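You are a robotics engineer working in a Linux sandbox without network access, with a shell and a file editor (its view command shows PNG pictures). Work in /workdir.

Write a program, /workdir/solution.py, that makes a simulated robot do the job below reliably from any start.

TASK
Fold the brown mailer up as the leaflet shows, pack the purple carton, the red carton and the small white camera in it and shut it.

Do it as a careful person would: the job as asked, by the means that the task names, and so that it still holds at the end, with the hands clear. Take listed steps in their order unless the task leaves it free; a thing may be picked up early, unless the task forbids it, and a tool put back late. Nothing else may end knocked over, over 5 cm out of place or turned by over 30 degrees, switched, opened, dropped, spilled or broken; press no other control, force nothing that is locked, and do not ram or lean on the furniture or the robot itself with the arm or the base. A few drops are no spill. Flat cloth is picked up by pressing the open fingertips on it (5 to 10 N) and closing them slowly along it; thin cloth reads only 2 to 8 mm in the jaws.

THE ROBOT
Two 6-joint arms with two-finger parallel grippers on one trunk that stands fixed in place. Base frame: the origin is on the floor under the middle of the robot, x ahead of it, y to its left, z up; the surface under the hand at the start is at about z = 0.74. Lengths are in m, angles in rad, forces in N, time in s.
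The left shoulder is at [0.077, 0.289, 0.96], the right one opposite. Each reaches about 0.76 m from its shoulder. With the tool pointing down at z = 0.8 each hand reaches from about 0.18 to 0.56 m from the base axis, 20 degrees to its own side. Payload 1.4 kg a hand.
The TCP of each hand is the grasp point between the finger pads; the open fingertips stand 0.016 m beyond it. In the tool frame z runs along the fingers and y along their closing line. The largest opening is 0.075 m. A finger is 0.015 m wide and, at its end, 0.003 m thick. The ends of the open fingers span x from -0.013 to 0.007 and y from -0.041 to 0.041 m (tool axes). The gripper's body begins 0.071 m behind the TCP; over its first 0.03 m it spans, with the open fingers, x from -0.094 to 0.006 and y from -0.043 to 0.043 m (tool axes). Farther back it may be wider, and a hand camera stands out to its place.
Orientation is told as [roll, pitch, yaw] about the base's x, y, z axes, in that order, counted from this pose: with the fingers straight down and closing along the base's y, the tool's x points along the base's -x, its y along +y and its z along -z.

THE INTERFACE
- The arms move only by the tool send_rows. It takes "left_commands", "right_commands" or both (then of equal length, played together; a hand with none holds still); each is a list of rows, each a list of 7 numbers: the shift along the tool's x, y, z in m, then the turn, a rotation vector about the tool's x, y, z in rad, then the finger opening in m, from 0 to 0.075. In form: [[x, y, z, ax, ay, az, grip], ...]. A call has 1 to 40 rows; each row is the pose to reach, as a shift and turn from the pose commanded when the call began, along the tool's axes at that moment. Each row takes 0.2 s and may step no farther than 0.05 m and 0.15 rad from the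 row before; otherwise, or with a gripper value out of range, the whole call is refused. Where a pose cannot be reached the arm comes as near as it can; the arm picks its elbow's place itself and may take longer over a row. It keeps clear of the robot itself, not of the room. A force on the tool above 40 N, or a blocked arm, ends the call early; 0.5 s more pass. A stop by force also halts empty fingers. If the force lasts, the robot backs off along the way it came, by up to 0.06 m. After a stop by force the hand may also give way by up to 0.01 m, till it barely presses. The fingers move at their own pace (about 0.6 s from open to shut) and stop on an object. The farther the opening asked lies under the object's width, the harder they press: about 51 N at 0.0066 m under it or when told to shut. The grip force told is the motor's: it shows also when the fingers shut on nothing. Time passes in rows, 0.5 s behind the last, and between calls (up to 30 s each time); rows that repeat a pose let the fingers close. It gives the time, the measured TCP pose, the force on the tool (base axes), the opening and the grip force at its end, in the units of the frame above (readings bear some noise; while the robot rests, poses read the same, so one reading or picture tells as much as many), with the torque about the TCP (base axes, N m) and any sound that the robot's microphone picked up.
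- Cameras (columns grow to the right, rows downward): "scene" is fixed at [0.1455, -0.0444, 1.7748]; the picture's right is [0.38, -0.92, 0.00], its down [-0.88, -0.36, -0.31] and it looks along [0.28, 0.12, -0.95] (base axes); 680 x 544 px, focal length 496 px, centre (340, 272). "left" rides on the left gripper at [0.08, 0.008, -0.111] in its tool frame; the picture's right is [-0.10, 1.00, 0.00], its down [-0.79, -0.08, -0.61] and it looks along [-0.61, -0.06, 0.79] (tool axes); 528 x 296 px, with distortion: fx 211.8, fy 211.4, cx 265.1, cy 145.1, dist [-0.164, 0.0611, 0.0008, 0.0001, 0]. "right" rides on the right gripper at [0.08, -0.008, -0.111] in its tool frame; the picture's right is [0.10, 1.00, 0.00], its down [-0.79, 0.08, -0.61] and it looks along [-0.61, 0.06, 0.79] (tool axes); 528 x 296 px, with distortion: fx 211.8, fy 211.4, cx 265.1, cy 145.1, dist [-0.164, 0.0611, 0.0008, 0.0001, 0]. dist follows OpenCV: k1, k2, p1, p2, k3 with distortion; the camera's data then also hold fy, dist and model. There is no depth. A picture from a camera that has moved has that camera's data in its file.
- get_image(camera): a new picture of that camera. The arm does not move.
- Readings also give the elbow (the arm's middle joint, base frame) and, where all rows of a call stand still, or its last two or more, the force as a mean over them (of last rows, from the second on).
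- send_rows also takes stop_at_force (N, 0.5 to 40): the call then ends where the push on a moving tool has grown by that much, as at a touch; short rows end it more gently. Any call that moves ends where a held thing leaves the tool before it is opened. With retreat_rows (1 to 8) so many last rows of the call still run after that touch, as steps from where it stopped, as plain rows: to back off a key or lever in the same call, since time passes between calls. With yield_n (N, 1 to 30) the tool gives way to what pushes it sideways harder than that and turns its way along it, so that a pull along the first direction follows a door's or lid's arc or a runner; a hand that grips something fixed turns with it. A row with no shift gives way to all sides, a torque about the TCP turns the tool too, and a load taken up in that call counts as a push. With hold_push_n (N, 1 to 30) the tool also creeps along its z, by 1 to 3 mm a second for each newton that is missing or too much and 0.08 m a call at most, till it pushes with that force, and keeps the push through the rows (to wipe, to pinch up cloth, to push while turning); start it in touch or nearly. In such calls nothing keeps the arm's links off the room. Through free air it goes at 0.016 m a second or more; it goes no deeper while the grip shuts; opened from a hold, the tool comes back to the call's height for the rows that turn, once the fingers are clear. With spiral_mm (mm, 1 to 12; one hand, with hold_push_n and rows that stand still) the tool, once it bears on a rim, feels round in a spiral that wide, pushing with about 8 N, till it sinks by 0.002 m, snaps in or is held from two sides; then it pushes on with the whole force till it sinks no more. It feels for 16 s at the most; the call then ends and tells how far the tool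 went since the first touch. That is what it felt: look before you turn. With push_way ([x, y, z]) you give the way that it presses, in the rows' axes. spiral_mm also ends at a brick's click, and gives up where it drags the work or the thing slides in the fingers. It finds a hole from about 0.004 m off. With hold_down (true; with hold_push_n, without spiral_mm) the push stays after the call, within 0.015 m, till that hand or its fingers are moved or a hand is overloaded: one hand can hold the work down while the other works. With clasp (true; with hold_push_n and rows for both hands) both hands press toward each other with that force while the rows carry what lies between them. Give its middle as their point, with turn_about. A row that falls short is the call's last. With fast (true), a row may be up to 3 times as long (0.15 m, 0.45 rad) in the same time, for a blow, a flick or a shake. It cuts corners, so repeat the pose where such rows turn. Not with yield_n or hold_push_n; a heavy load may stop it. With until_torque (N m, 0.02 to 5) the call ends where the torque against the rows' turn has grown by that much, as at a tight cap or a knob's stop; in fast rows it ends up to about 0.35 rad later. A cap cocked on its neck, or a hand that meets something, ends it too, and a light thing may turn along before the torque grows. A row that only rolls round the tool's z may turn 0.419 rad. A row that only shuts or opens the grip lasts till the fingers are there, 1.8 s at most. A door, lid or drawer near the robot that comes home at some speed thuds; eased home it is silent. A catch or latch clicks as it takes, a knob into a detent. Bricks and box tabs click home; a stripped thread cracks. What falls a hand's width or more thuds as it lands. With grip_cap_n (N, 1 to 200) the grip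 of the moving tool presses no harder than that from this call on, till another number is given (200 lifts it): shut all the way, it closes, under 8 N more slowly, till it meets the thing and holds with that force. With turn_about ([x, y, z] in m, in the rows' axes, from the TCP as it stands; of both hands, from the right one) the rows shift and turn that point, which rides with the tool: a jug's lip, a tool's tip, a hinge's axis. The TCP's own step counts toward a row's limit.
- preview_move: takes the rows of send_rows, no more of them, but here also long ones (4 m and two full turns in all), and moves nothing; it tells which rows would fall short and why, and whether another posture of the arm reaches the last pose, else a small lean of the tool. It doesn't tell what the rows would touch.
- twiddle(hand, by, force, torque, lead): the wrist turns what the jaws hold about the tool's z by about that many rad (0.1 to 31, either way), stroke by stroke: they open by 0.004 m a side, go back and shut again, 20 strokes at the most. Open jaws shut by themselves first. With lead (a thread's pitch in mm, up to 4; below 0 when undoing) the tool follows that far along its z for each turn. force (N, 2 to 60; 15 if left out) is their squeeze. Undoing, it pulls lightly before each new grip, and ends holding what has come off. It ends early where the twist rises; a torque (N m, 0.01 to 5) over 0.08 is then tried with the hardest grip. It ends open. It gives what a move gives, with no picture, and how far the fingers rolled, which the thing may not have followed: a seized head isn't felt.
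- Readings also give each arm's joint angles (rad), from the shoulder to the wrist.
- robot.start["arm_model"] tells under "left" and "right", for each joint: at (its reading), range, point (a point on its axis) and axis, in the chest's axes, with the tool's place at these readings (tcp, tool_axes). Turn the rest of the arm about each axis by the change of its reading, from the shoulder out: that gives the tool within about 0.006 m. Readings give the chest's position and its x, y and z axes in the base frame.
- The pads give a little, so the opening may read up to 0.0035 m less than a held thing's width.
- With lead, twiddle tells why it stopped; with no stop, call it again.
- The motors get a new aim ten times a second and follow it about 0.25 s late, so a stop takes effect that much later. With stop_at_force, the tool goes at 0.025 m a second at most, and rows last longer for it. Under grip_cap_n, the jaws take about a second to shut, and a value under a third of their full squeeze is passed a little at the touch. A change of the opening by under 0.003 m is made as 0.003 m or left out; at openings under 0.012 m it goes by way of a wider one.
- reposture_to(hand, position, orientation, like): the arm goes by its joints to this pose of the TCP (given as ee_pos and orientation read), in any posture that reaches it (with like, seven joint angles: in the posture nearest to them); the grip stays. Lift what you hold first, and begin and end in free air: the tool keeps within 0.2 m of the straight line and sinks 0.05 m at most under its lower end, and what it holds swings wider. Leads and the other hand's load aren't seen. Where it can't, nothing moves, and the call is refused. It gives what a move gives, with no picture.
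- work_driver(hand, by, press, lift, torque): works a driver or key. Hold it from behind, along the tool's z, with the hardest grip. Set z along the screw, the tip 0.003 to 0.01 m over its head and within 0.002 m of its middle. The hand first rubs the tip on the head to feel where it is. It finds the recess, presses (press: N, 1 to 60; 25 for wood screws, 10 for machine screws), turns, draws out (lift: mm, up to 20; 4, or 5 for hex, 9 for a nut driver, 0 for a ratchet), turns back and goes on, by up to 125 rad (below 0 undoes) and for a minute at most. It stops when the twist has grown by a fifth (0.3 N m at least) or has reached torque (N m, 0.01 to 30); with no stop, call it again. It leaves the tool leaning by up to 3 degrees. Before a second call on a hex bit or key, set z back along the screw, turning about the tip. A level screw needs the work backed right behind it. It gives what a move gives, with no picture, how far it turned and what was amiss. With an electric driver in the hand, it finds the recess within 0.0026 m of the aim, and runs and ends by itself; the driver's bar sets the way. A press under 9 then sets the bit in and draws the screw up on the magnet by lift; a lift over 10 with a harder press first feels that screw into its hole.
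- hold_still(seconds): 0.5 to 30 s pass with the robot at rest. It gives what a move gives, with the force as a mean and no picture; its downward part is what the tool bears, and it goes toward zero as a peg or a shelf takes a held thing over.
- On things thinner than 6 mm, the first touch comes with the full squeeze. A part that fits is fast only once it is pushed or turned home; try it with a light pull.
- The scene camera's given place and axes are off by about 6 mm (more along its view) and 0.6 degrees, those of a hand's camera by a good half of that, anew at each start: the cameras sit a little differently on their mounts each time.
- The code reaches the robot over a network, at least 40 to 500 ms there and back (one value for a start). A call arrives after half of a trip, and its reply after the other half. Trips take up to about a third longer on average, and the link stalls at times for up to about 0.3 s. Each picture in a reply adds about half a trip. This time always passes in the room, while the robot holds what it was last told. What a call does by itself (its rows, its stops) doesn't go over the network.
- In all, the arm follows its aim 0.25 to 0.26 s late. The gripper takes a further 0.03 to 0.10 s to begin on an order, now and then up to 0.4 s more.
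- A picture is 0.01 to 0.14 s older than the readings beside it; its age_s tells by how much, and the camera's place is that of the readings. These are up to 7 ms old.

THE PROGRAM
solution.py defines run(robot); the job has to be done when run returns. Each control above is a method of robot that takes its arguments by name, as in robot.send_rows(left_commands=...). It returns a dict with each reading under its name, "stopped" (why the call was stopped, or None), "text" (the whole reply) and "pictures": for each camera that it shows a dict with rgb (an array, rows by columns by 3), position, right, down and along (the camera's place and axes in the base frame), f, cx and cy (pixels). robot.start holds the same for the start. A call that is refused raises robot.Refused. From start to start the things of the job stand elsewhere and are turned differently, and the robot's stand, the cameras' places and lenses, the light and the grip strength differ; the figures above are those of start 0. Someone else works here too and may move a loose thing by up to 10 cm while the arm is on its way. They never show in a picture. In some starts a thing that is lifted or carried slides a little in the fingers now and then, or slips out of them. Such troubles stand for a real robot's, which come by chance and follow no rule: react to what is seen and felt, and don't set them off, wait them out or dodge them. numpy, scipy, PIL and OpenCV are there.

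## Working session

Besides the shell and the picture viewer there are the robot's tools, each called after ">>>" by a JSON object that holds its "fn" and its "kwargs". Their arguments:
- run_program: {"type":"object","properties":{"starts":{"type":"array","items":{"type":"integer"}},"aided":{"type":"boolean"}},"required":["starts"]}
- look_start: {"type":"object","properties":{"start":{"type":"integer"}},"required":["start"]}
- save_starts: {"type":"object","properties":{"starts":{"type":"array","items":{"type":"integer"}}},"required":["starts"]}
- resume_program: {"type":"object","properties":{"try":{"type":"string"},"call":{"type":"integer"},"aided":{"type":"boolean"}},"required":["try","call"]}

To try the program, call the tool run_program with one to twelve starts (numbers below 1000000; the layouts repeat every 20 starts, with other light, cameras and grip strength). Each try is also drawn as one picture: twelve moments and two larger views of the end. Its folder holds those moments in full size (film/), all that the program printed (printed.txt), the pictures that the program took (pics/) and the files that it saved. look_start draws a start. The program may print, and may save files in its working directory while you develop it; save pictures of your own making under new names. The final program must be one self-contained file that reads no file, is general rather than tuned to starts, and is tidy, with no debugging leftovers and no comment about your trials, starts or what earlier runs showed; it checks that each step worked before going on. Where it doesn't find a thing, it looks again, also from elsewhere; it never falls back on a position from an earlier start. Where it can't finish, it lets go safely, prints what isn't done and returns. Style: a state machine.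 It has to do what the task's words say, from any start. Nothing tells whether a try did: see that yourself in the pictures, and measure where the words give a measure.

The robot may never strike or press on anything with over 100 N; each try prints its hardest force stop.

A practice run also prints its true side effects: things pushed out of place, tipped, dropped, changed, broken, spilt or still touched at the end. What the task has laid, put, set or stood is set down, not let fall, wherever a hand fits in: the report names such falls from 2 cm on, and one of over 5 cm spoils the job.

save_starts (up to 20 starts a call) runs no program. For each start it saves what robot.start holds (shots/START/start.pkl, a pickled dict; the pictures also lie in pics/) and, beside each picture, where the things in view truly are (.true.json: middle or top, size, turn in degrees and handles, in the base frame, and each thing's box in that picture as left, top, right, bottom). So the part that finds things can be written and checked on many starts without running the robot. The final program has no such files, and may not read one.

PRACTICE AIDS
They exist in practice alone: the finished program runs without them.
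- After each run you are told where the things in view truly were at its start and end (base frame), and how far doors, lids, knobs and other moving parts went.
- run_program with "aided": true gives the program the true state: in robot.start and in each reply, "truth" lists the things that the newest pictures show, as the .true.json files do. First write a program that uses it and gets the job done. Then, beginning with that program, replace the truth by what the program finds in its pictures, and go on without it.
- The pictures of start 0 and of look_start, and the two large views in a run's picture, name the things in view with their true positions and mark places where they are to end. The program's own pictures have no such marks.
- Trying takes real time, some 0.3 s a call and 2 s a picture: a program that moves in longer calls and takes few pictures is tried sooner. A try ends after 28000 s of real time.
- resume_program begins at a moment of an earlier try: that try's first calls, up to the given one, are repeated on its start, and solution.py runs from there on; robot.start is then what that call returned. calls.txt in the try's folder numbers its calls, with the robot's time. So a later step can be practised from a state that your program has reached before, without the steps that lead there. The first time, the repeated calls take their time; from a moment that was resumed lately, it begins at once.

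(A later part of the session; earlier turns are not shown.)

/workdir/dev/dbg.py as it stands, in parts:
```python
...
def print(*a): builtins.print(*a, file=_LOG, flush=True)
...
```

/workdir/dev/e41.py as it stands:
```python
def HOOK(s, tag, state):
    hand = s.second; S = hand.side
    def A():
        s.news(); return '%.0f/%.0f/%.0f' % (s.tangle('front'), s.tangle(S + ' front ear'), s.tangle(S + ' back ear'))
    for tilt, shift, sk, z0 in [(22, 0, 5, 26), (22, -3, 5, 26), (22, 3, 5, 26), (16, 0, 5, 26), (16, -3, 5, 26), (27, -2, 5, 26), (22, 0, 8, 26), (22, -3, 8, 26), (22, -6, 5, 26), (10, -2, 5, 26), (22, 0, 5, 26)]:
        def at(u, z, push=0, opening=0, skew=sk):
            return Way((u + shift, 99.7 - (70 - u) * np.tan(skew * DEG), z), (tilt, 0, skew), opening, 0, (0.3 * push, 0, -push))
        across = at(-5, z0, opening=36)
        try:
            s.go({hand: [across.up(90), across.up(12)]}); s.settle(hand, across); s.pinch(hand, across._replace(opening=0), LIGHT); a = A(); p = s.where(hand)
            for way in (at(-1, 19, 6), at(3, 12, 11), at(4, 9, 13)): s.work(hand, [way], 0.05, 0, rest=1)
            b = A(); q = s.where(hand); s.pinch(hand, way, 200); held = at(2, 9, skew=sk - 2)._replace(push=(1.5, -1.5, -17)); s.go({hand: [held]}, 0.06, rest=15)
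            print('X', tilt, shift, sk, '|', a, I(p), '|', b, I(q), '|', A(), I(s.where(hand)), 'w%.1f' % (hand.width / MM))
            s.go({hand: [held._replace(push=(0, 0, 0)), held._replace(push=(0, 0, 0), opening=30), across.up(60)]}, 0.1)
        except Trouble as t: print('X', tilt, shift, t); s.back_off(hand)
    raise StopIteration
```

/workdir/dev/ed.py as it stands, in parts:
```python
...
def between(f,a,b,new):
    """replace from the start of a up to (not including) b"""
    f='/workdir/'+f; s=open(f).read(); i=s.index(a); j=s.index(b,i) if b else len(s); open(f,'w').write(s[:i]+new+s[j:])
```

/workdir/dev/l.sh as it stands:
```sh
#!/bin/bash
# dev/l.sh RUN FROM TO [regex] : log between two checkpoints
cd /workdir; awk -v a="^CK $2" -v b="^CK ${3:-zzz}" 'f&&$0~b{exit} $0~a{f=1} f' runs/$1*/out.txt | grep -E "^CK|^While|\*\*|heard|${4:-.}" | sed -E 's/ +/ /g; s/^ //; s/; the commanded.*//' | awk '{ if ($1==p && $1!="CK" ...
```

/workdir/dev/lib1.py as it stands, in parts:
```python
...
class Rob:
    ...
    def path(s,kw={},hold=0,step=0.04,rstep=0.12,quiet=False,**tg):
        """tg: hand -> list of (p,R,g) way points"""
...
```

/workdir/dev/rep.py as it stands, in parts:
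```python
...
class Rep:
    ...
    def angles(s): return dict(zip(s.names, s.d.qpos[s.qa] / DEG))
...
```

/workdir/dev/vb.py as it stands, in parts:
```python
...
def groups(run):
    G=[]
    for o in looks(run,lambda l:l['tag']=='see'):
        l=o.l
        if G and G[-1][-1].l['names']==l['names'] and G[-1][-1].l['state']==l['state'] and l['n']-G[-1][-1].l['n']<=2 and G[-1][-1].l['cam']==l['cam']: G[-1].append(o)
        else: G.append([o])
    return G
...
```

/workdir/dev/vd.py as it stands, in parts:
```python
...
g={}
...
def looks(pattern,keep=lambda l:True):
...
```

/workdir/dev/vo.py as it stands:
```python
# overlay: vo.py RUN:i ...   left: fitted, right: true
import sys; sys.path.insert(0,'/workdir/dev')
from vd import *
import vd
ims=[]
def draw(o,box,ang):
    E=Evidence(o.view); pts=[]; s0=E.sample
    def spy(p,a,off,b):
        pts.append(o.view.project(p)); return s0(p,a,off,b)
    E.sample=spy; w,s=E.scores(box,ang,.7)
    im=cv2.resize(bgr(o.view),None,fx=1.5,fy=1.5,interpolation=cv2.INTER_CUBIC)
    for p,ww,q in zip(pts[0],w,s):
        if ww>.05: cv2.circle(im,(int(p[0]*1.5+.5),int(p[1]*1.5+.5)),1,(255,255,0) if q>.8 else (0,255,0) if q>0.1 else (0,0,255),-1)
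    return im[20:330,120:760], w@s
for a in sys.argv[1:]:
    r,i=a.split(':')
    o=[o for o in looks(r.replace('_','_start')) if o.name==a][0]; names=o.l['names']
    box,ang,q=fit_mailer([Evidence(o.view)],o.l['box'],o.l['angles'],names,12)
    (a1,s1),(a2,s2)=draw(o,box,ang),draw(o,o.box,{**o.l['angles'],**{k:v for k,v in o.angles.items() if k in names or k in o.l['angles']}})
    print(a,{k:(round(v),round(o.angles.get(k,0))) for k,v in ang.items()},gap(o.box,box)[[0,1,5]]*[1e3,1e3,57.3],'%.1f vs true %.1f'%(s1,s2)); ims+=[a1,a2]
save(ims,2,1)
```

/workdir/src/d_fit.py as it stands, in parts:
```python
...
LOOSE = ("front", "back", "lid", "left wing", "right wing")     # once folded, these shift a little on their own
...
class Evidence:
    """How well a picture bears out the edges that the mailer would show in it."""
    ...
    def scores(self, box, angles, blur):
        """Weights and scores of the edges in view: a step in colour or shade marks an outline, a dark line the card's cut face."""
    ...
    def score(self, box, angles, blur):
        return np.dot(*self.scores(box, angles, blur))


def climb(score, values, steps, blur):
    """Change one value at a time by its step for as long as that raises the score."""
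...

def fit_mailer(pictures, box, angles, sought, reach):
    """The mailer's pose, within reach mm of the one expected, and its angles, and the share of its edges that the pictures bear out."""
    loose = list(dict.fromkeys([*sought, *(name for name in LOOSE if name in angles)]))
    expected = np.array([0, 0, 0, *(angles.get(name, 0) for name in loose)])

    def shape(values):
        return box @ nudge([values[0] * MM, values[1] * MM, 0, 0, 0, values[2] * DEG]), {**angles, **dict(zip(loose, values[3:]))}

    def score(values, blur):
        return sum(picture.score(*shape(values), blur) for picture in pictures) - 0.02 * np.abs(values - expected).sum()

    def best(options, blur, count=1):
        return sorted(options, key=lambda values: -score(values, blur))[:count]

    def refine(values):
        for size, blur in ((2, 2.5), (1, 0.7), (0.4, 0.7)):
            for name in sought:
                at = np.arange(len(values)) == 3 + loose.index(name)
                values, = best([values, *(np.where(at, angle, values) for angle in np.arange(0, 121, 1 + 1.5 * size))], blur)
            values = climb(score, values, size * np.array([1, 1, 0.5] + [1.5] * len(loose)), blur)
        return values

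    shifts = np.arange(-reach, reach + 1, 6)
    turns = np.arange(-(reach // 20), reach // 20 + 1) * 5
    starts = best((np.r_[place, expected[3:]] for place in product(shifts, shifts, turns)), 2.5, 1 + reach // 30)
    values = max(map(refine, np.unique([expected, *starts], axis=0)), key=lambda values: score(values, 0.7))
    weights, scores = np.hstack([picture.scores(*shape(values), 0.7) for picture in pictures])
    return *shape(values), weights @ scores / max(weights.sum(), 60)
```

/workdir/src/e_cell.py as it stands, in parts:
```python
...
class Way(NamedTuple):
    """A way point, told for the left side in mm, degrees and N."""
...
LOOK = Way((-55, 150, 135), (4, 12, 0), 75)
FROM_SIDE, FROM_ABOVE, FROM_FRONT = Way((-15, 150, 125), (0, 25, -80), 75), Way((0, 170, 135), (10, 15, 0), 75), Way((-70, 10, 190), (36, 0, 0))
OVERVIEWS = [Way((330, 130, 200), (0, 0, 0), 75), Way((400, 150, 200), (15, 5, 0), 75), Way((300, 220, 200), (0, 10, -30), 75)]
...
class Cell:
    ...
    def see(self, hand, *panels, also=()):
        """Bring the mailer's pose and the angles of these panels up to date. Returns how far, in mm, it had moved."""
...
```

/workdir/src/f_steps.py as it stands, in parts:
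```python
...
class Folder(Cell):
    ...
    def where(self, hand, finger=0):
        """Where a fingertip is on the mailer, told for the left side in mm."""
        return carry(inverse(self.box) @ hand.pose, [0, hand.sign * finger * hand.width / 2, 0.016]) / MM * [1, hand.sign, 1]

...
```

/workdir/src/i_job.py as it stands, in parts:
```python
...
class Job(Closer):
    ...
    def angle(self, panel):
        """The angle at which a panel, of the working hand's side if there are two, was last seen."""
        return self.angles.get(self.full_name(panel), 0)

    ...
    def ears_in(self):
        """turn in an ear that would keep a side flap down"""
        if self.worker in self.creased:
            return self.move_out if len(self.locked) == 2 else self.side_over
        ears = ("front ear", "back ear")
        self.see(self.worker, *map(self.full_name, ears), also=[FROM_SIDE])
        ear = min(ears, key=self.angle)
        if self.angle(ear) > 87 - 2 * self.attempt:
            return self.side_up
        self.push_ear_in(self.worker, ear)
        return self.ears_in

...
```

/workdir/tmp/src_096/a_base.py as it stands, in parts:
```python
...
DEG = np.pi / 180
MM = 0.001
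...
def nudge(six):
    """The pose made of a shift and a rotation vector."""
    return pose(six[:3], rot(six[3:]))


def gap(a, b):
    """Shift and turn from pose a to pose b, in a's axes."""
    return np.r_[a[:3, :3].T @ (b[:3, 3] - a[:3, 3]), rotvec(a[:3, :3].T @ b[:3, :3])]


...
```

View /workdir/tmp/a.png

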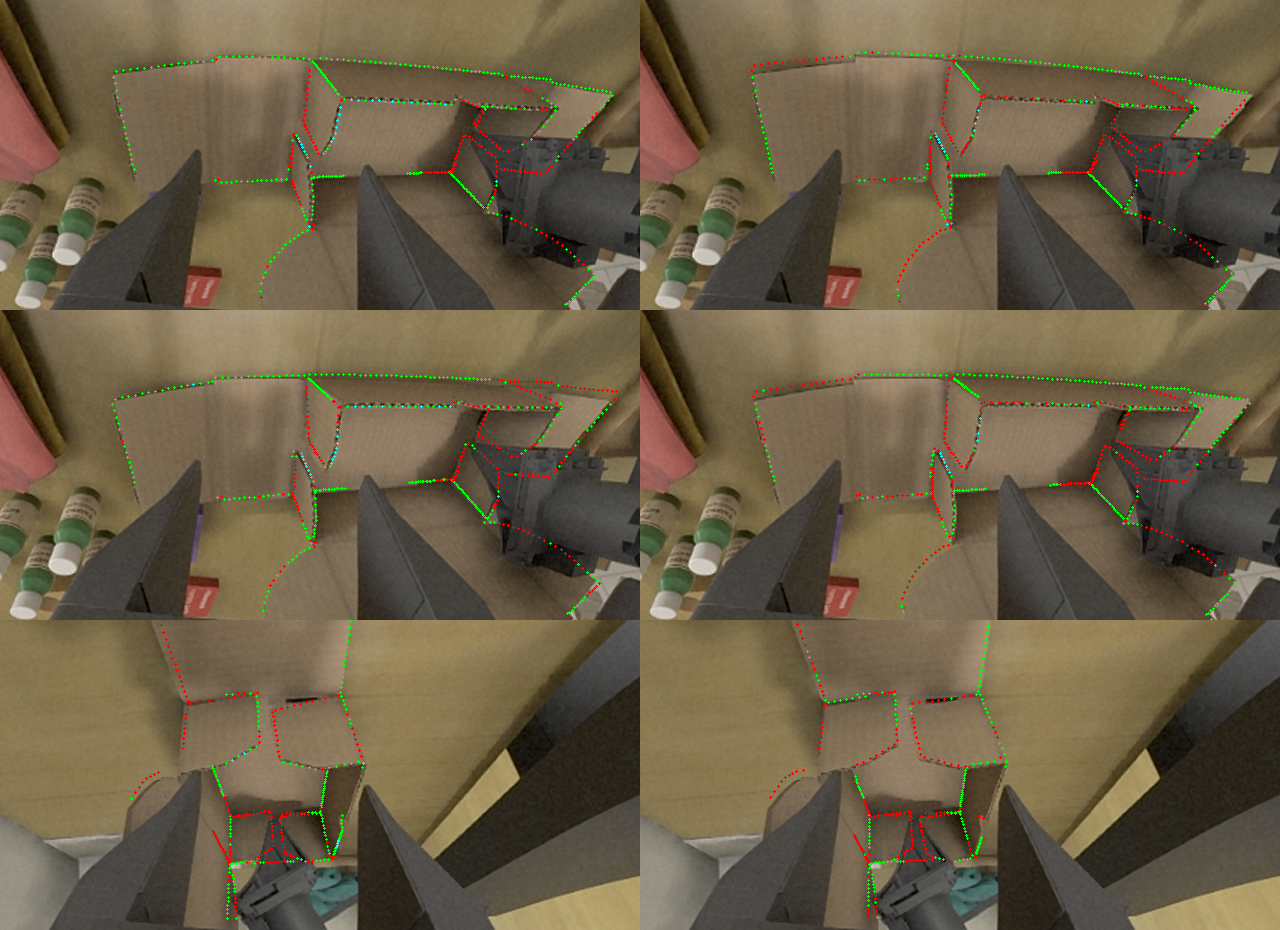

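```bash
cd /workdir && python3 dev/vo.py 099_34:48 099_34:51 | cut -c1-400; dev/l.sh 099_start34 recover_r recover_r-2 '.' 900
```

```text
099_34:48 {'right inner': (14, 12), 'front': (84, 82), 'right front ear': (94, 92), 'right back ear': (85, 86), 'left inner': (14, 12), 'left front ear': (93, 92), 'left back ear': (99, 92), 'lid': (3, -1), 'back': (90, 92)} [-2.6 -1.7  1.9] 26.9 vs true -1.4
099_34:51 {'right inner': (14, 12), 'front': (87, 82), 'right front ear': (94, 92), 'right back ear': (85, 86), 'left inner': (14, 12), 'left front ear': (93, 92), 'left back ear': (99, 92), 'lid': (-2, -1), 'back': (92, 92)} [-6.1  0.2  2.7] 14.5 vs true 2.0
CK recover_r 253 t=409|recover 254 l[2 96 9] e[5 1 7] w2.2 F20 rW=2|see 257 r[-55 150 135] e[-0 -1 1] w75.0 F-0 lBE=92 lFE=92|261 r[-15 150 125] e[-1 13 1] w75.0 F2 rW=6|While trying to get the hands clear and see how the mailer stands: the mailer cannot be made out.
recover_r-1 262 t=509|recover 263 l[2 96 9] e[5 1 7] w2.2 F18|see 266 r[-55 150 135] e[-0 0 0] w75.0 F0 rW=1|270 r[-15 150 125] e[-1 13 1] w75.0 F1 rW=6|While trying to get the hands clear and see how the mailer stands: the mailer cannot be made out.
```

View /workdir/tmp/a.png

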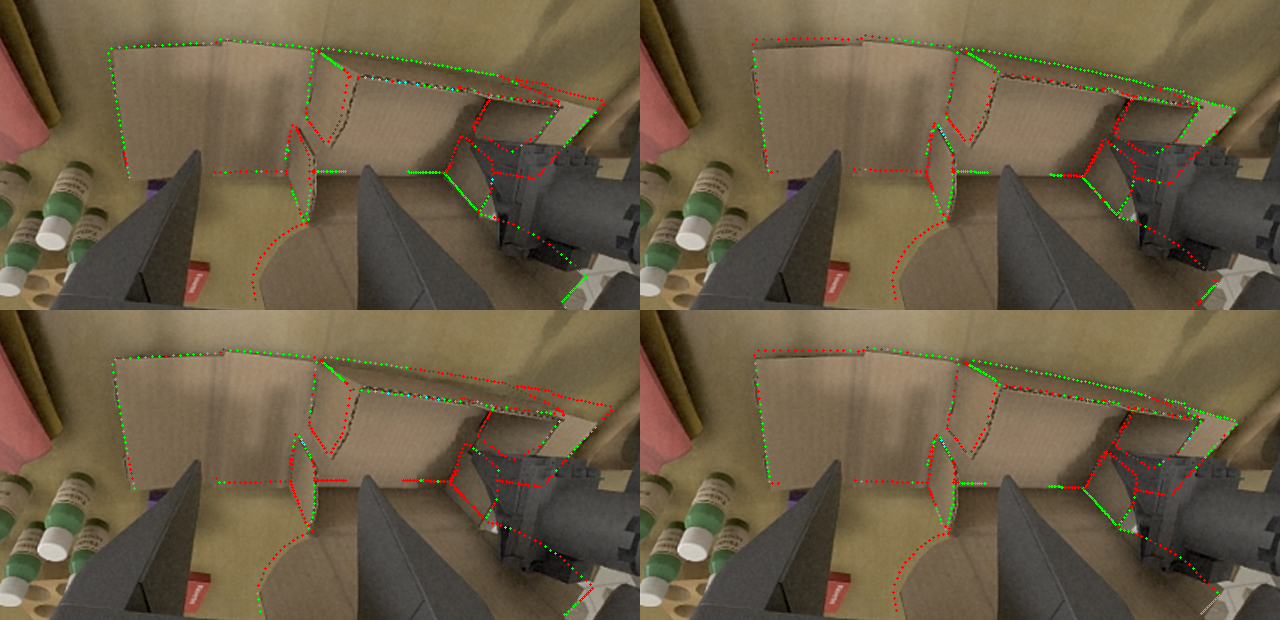

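```bash
cd /workdir && cat > tmp/t6.py <<'E'
import sys; sys.path.insert(0,'/workdir/dev')
from vd import *
O={o.name:o for r in ('099_start34',) for o in looks(r,lambda l:l['tag']=='see')}
for n in (38,40,41,42,43,44,45,48,49,51,54):
    o=O['099_34:%d'%n]; E=Evidence(o.view); T=o.l['truth']['brown mailer']
    def sc(v,b): return E.score(o.box@nudge([v[0]*MM,v[1]*MM,v[2]*MM,v[3]*DEG,v[4]*DEG,v[5]*DEG]),o.angles,b)
    out=[]
    for mask in ([1,1,0,0,0,1],[1,1,1,1,1,1]):
        v=np.zeros(6)
        for size,b in((2,2.5),(1,.7),(.4,.7)):
            st=size*np.array([1,1,1,.5,.5,.5])*mask; v=climb(sc,v,st,b)
        w,s=E.scores(o.box@nudge([v[0]*MM,v[1]*MM,v[2]*MM,v[3]*DEG,v[4]*DEG,v[5]*DEG]),o.angles,.7); out+=[v,'q%.2f'%(w@s/w.sum())]
    print(n,*out,'belief',gap(o.box,o.l['box'])[[0,1,5]]*[1e3,1e3,57.3],T['centre'],T.get('tilt'))
E
python3 tmp/t6.py
```

```text
38 [0. 0. 0. 0. 0. 0.] q0.34 [ 1.   0.  -0.6  0.  -0.5  0.2] q0.35 belief [-0.5 -0.3  0.2] [0.389, -0.016, 0.742] 0
40 [1.4 1.6 0.  0.  0.  0.8] q0.28 [ 0.   0.   1.  -0.8  0.5  0.5] q0.30 belief [-7.3  2.8 -2.9] [0.396, -0.019, 0.743] 1
41 [ 2.  -6.4  0.   0.   0.   1. ] q0.11 [ 0.  -4.  -4.  -4.   1.5  1. ] q0.21 belief [1.6 1.7 0.9] [0.396, -0.019, 0.742] 1
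42 [1.6 1.4 0.  0.  0.  0.7] q0.27 [ 1.   0.   1.  -0.5  0.   0.5] q0.27 belief [1.  2.3 0.7] [0.396, -0.019, 0.742] 0
43 [ 1.6 -9.   0.   0.   0.   0.7] q0.11 [  0. -13.   0.  -5.   1.   0.] q0.19 belief [1.  1.5 0.7] [0.396, -0.019, 0.742] 0
44 [0.8 1.4 0.  0.  0.  0.8] q0.20 [-1.4 -0.4  0.8 -0.8  1.   0.8] q0.25 belief [-4.1 -0.7 -1.4] [0.401, -0.017, 0.743] 1
45 [ 2.  -4.4  0.   0.   0.   0.5] q0.05 [ 0.  -8.6  0.  -4.   0.5  0. ] q0.21 belief [-2.5 -0.4  1.7] [0.401, -0.017, 0.743] 1
48 [1.4 4.  0.  0.  0.  0.8] q0.12 [-1.  -1.   1.4 -2.   1.   0.5] q0.21 belief [ 0.5 -0.3  4.7] [0.398, -0.017, 0.744] 1
49 [ 1.4 -2.6  0.   0.   0.   1.2] q0.06 [ 0.4 -1.2  1.6 -1.6 -0.2  0.1] q0.24 belief [ 0.5 -0.3  4.7] [0.398, -0.017, 0.744] 1
51 [ 0.4 -0.6  0.   0.   0.   0.8] q0.08 [-0.4 -0.4 -1.6 -2.6  1.1  0.2] q0.20 belief [ 0.5 -0.3  4.7] [0.398, -0.017, 0.744] 1
54 [ 0.  -1.   0.   0.   0.   0.8] q0.10 [ 1.2  0.  -2.2 -2.8 -0.6  0. ] q0.20 belief [-0.5 -0.4  4.7] [0.399, -0.017, 0.744] 1
```

```bash
cd /workdir && cp src/d_fit.py tmp/d_fit_flat.py && python3 - <<'E'
import sys; sys.path.insert(0,'dev'); from ed import *
f='src/d_fit.py'
between(f,"def fit_mailer(",None,'''def fit_mailer(pictures, box, angles, sought, reach):
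    """The mailer's pose, within reach mm of the one expected, and its angles, and the share of its edges that the best picture bears out."""
    loose = list(dict.fromkeys([*sought, *(name for name in LOOSE if name in angles)]))
    expected = np.r_[np.zeros(6), [angles.get(name, 0) for name in loose]]
    stiffness = np.r_[0.02, 0.02, 0.5, 1, 1, 0.02, np.full(len(loose), 0.02)]      # a hand that holds the mailer may tilt it a little

    def shape(values):
        return box @ nudge(np.r_[values[:3] * MM, values[3:6] * DEG]), {**angles, **dict(zip(loose, values[6:]))}

    def score(values, blur):
        return sum(picture.score(*shape(values), blur) for picture in pictures) - stiffness @ np.abs(values - expected)

    def best(options, blur, count=1):
        return sorted(options, key=lambda values: -score(values, blur))[:count]

    def refine(values):
        for size, blur in ((2, 2.5), (1, 0.7), (0.4, 0.7)):
            for name in sought:
                at = np.arange(len(values)) == 6 + loose.index(name)
                values, = best([values, *(np.where(at, angle, values) for angle in np.arange(0, 121, 1 + 1.5 * size))], blur)
            values = climb(score, values, size * np.array([1, 1, 1, 0.5, 0.5, 0.5] + [1.5] * len(loose)), blur)
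        return values

    shifts = np.arange(-reach, reach + 1, 6)
    turns = np.arange(-(reach // 20), reach // 20 + 1) * 5
    starts = best((np.r_[u, v, 0, 0, 0, turn, expected[6:]] for u, v, turn in product(shifts, shifts, turns)), 2.5, 1 + reach // 30)
    values = max(map(refine, np.unique([expected, *starts], axis=0)), key=lambda values: score(values, 0.7))
    quality = max(weights @ scores / max(weights.sum(), 60) for weights, scores in (picture.scores(*shape(values), 0.7) for picture in pictures))
    return *shape(values * np.r_[1, 1, 0, 0, 0, np.ones(1 + len(loose))]), quality
''')
E
FROM=92 timeout 570 python3 dev/vb.py tilt | cut -c1-150
```

```text
('front_wall', 'front') 23 med 0.3 p90 0.7 
('front_ear', 'front ear') 46 med -0.3 p90 2.2 
('back_ear', 'back ear') 51 med -0.3 p90 2.0 
('back_wall', 'back') 38 med -0.8 p90 18.8 094_29:39(115/57) 094_29:46(120/62) 097_31:0(22/92) 097_31:7(40/92)
('clamp', 'front') 36 med 0.8 p90 2.2 097_31:2(75/92)
('clamp', 'back') 36 med -0.1 p90 3.5 097_31:2(100/42) 097_31:9(100/92)
('ears_in', 'front ear') 63 med -4.2 p90 76.4 092_27:43(82/89) 092_27:45(85/92) 092_28:45(85/92) 094_23:41(84/92) 096_31:46(29/89) 096_31:60(15/89) 09
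('ears_in', 'back ear') 63 med -2.0 p90 87.5 096_31:46(3/90) 096_31:60(7/90) 096_31:65(9/90) 096_31:70(11/90) 096_32:66(4/90) 096_32:74(2/90) 096_33:4
('wing', 'wing') 30 med 1.2 p90 2.2 
('inspect', 'lid') 13 med 0.0 p90 6.2 099_33:89(107/91)
('recover', 'back') 18 med -52.1 p90 54.2 094_26:43(42/92) 094_29:41(2/26) 094_29:48(36/64) 094_29:57(40/92) 099_32:47(38/92) 099_32:54(39/92) 099_32:
pose p50 [1.  0.9 0.3] p95 [3.1 3.2 1.3] q p2/p10/p50 [14. 26. 39.] t 1.08
```

```bash
cd /workdir && sed -i 's/stiffness = np.r_\[0.02, 0.02, 0.5, 1, 1, 0.02,/stiffness = np.r_[0.02, 0.02, 0.5 * KT, KT, KT, 0.02,/; s/^def fit_mailer/KT = 1\ndef fit_mailer/' src/d_fit.py && cat > tmp/t7.py <<'E'
import sys; sys.path.insert(0,'/workdir/dev')
from vb import *
def do(run):
    out=[]
    for G in groups(run):
        o=G[0]; s=o.l['cam']
        if o.l['state']!='ears_in' or len(G)<2 or o.angles[s+' outer']>8: continue
        r=[]
        for k,n in((99,1),(99,2),(1,1),(1,2),(3,1),(3,2)):
            vd.g['KT']=k; b,a,q=fit_mailer([Evidence(x.view) for x in G[:n]],o.l['box'],o.l['angles'],o.l['names'],12)
            r.append([a[m]-G[1].angles[m] for m in o.l['names']]+list(gap(o.box,b)[[0,1,5]]*[1e3,1e3,57.3])+[q*100])
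        out.append(r)
    return out
runs=[d.split('/')[-1] for d in sorted(glob.glob('/workdir/runs/09[2469]*'))]
with mp.Pool(2) as p: R=np.array(sum(p.map(do,runs,1),[]))
print(R.shape)
for i,n in enumerate(['flat1','flat2','k1 1','k1 2','k3 1','k3 2']): print(n,'mean',R[:,i].mean(0),'sd',R[:,i].std(0),'min',R[:,i].min(0),'max',R[:,i].max(0))
E
timeout 570 python3 tmp/t7.py
```

```text
(48, 6, 6)
flat1 mean [-0.9 -0.7  0.8  0.1  0.3 32.6] sd [2.8 1.9 0.9 0.8 0.5 4.1] min [-6.3 -4.  -2.5 -1.4 -0.7 19.6] max [ 5.5  4.   2.9  1.8  1.7 38.5]
flat2 mean [-1.3 -0.7  1.1  0.2  0.2 36.2] sd [2.7 2.2 0.8 1.  0.4 5.9] min [-6.9 -5.1 -0.6 -1.9 -1.  17.7] max [ 4.7  7.2  3.3  2.9  1.  46.7]
k1 1 mean [-2.4 -1.1  0.8 -0.1  0.2 34.3] sd [2.7 1.8 0.9 1.  0.5 3.7] min [-6.3 -5.1 -1.3 -2.6 -1.3 24.7] max [ 3.1  1.9  2.9  1.8  1.1 41.1]
k1 2 mean [-2.9 -1.5  1.2 -0.   0.1 40.8] sd [2.9 1.7 0.8 1.1 0.6 6.1] min [-7.4 -4.8 -0.2 -3.2 -1.  21.7] max [ 2.9  1.8  2.9  2.6  1.6 53.9]
k3 1 mean [-2.1 -0.8  0.8  0.1  0.2 33.9] sd [2.6 1.7 1.  0.9 0.5 4. ] min [-6.8 -4.  -3.1 -2.6 -1.2 22.1] max [ 3.1  1.9  2.9  1.8  1.7 41.2]
k3 2 mean [-2.5 -1.4  1.1 -0.   0.1 40.7] sd [2.7 1.8 0.8 1.2 0.5 6.1] min [-7.1 -5.  -1.  -3.2 -1.  23.5] max [ 3.1  1.3  2.9  2.   1.1 55.2]
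```

```bash
cd /workdir && python3 - <<'E'
import sys; sys.path.insert(0,'dev'); from ed import *
f='src/d_fit.py'
sub(f,"KT = 1\n",""); sub(f,"0.5 * KT, KT, KT,","1.5, 3, 3,")
sub('src/e_cell.py',"Way((-15, 150, 125), (0, 25, -80), 75)","Way((-24, 150, 125), (0, 25, -80), 75)")
sub('src/i_job.py',"if self.angle(ear) > 87 - 2 * self.attempt:","if self.angle(ear) > 85 - 2 * self.attempt + 10 * (self.failed == self.side_up):")
sub('dev/e41.py',"        try:\n","        try:\n            s.see(hand)\n")
sub('dev/e41.py',"[(22, 0, 5, 26), (22, -3, 5, 26), (22, 3, 5, 26), (16, 0, 5, 26), (16, -3, 5, 26), (27, -2, 5, 26), (22, 0, 8, 26), (22, -3, 8, 26), (22, -6, 5, 26), (10, -2, 5, 26), (22, 0, 5, 26)]","[(22, 0, 5, 26), (22, -2.5, 5, 26), (16, -1, 5, 26), (16, -3.5, 5, 26), (27, -2, 5, 26), (22, 0, 8, 26), (22, -2.5, 8, 26), (22, 2.5, 5, 26), (22, -5, 5, 26), (22, 0, 5, 26)]")
E
dev/mk.sh -r 099_start32 clamp_l go e41
```

```text
resume try 099_start32 call 290
```

>>> {"fn": "resume_program", "kwargs": {"try": "099_start32", "call": 290, "aided": true}}

```text
start 32: the program ran to its end; ended at 757 s after 144 calls; force stops 1, the hardest at 61 N; side effects: mailer right back ear is still touched; picture: runs/101_start32/film.png
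truly, at the start (base frame, m): brown mailer middle [0.276, 0.034, 0.741], turned -101.0 degrees; purple carton middle [0.47, -0.195, 0.748], turned -90.0 degrees; brown mailer inside top [0.28, 0.034, 0.743], turned -101.0 degrees; red carton middle [0.577, -0.168, 0.748], turned -112.0 degrees; small white camera middle [0.454, 0.241, 0.754], turned -90.0 degrees; brown mailer left back ear middle [0.394, 0.141, 0.741], turned to 0.0 degrees (shut 90.0, open 0.0); brown mailer left outer wall middle [0.303, 0.171, 0.741], turned to 0.0 degrees (shut 90.0, open 0.0); brown mailer left wall top middle [0.31, 0.209, 0.741], turned to 0.0 degrees (shut 90.0, open 0.0); brown mailer left inner wall middle [0.317, 0.246, 0.741], turned to 0.0 degrees (shut 90.0, open 0.0); folded red t-shirt middle [0.303, -0.358, 0.771], turned -89.0 degrees; travel bottle middle [0.445, -0.386, 0.782], turned -90.0 degrees; brown mailer left lid wing middle [0.488, 0.113, 0.741], turned to 0.0 degrees (shut 90.0, open 0.0); brown mailer back wall middle [0.371, 0.016, 0.741], turned to -0.0 degrees (shut 90.0, open 0.0); folded yellow t-shirt middle [0.301, -0.355, 0.75], turned -91.0 degrees; travel bottle middle [0.503, -0.386, 0.782], turned -65.0 degrees; travel bottle middle [0.445, -0.328, 0.782], turned -65.0 degrees
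truly, at the end (base frame, m): brown mailer middle [0.409, 0.02, 0.742], turned -108.0 degrees; purple carton middle [0.469, -0.213, 0.748], turned -91.0 degrees; brown mailer inside top [0.412, 0.019, 0.743], turned -108.0 degrees; red carton middle [0.618, -0.191, 0.748], turned -123.0 degrees; small white camera middle [0.561, 0.208, 0.754], turned -105.0 degrees; brown mailer right back ear middle [0.408, -0.094, 0.775], turned to 70.4 degrees (shut 90.0, open 0.0); brown mailer right outer wall middle [0.366, -0.112, 0.742], turned to 0.0 degrees (shut 90.0, open 0.0); brown mailer right front ear middle [0.338, -0.061, 0.781], turned to 92.1 degrees (shut 90.0, open 0.0); brown mailer left front ear middle [0.399, 0.129, 0.781], turned to 88.6 degrees (shut 90.0, open 0.0); brown mailer right wall top middle [0.355, -0.149, 0.742], turned to -0.1 degrees (shut 90.0, open 0.0); brown mailer left back ear middle [0.47, 0.107, 0.775], turned to 87.6 degrees (shut 90.0, open 0.0); brown mailer left lid wing middle [0.506, 0.114, 0.872], turned to 0.0 degrees (shut 90.0, open 0.0); brown mailer right inner wall middle [0.343, -0.185, 0.748], turned to 10.7 degrees (shut 90.0, open 0.0); brown mailer right lid wing middle [0.434, -0.112, 0.872], turned to -1.2 degrees (shut 90.0, open 0.0); brown mailer left outer wall middle [0.451, 0.153, 0.742], turned to -0.0 degrees (shut 90.0, open 0.0); brown mailer left wall top middle [0.463, 0.19, 0.742], turned to 0.3 degrees (shut 90.0, open 0.0)
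truly, parts that move: brown mailer left back ear turns from 90 (shut) to 0 (open) degrees: 0 at the start, 0 to 98.9 on the way, 87.6 at the end; brown mailer left outer wall turns from 90 (shut) to 0 (open) degrees: 0 at the start, -0.3 to 0.4 on the way, -0 at the end; brown mailer left wall top turns from 90 (shut) to 0 (open) degrees: 0 at the start, 0 to 0.3 on the way, 0.3 at the end; brown mailer left inner wall turns from 90 (shut) to 0 (open) degrees: 0 at the start, 0 to 11.2 on the way, 11.2 at the end; brown mailer left lid wing turns from 90 (shut) to 0 (open) degrees: 0 at the start, 0 to 0.1 on the way, 0 at the end; brown mailer back wall turns from 90 (shut) to 0 (open) degrees: -0 at the start, -0 to 92.2 on the way, 92.2 at the end; brown mailer right back ear turns from 90 (shut) to 0 (open) degrees: 74.5 at the start, 70 to 74.5 on the way, 70.4 at the end; brown mailer right front ear turns from 90 (shut) to 0 (open) degrees: 92.3 at the start, 92.1 to 92.3 on the way, 92.1 at the end
```

```bash
cd /workdir && grep -E "^X|^  see|STOP" runs/101*/out.txt | cut -c1-130
```

```text
  see  m1 [-3 -0 -2] # 
X 22 0 5 | 77/100/98 [-5 92 27] | 92/99/98 [7 93 6] | 92/98/98 [6 93 5] w2.8
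  see  m8 [-4 3 -1] # 
X 22 -2.5 5 | 77/97/96 [-6 93 28] | 92/96/95 [3 93 6] | 92/95/94 [2 94 6] w2.6
  see  m1 [-4 2 -1] # 
X 16 -1 5 | 77/92/92 [-8 94 24] | 86/91/91 [-4 96 16] | 89/91/90 [-4 96 12] w2.4
  see  m6 [-0 3 -0] # 
   ** STOP 335 stopped in row 5 (left hand): the force on the tool passed its limit at 61 N (the readings are from after the 
X 16 -3.5 5 | 77/89/88 [-11 96 24] | 92/91/90 [0 96 6] | 92/89/88 [-1 96 5] w2.2
  see  m10 [-2 7 -0] # 
X 27 -2 5 | 77/85/86 [-7 96 26] | 77/85/85 [-9 98 21] | 77/87/87 [-11 94 21] w2.2
  see  m7 [-3 2 -1] # 
X 22 0 8 | 77/89/87 [-7 95 27] | 91/93/91 [-2 93 6] | 91/91/90 [-3 94 5] w2.4
  see  m5 [-5 4 -2] # 
X 22 -2.5 8 | 78/86/83 [-10 97 25] | 78/82/79 [-8 101 22] | 78/83/80 [-9 99 23] w2.0
  see  m6 [-4 9 -1] # 
X 22 2.5 5 | 77/87/86 [-4 92 26] | 77/88/87 [-5 93 5] | 77/88/88 [-6 92 6] w2.0
  see  m2 [-3 8 -1] # 
X 22 -5 5 | 77/88/87 [-11 94 26] | 92/87/86 [-5 95 10] | 92/87/86 [-6 95 9] w2.8
  see  m2 [-3 7 -1] # 
X 22 0 5 | 77/88/86 [-3 95 28] | 77/89/88 [-1 95 5] | 77/89/88 [-2 94 5] w2.2
```

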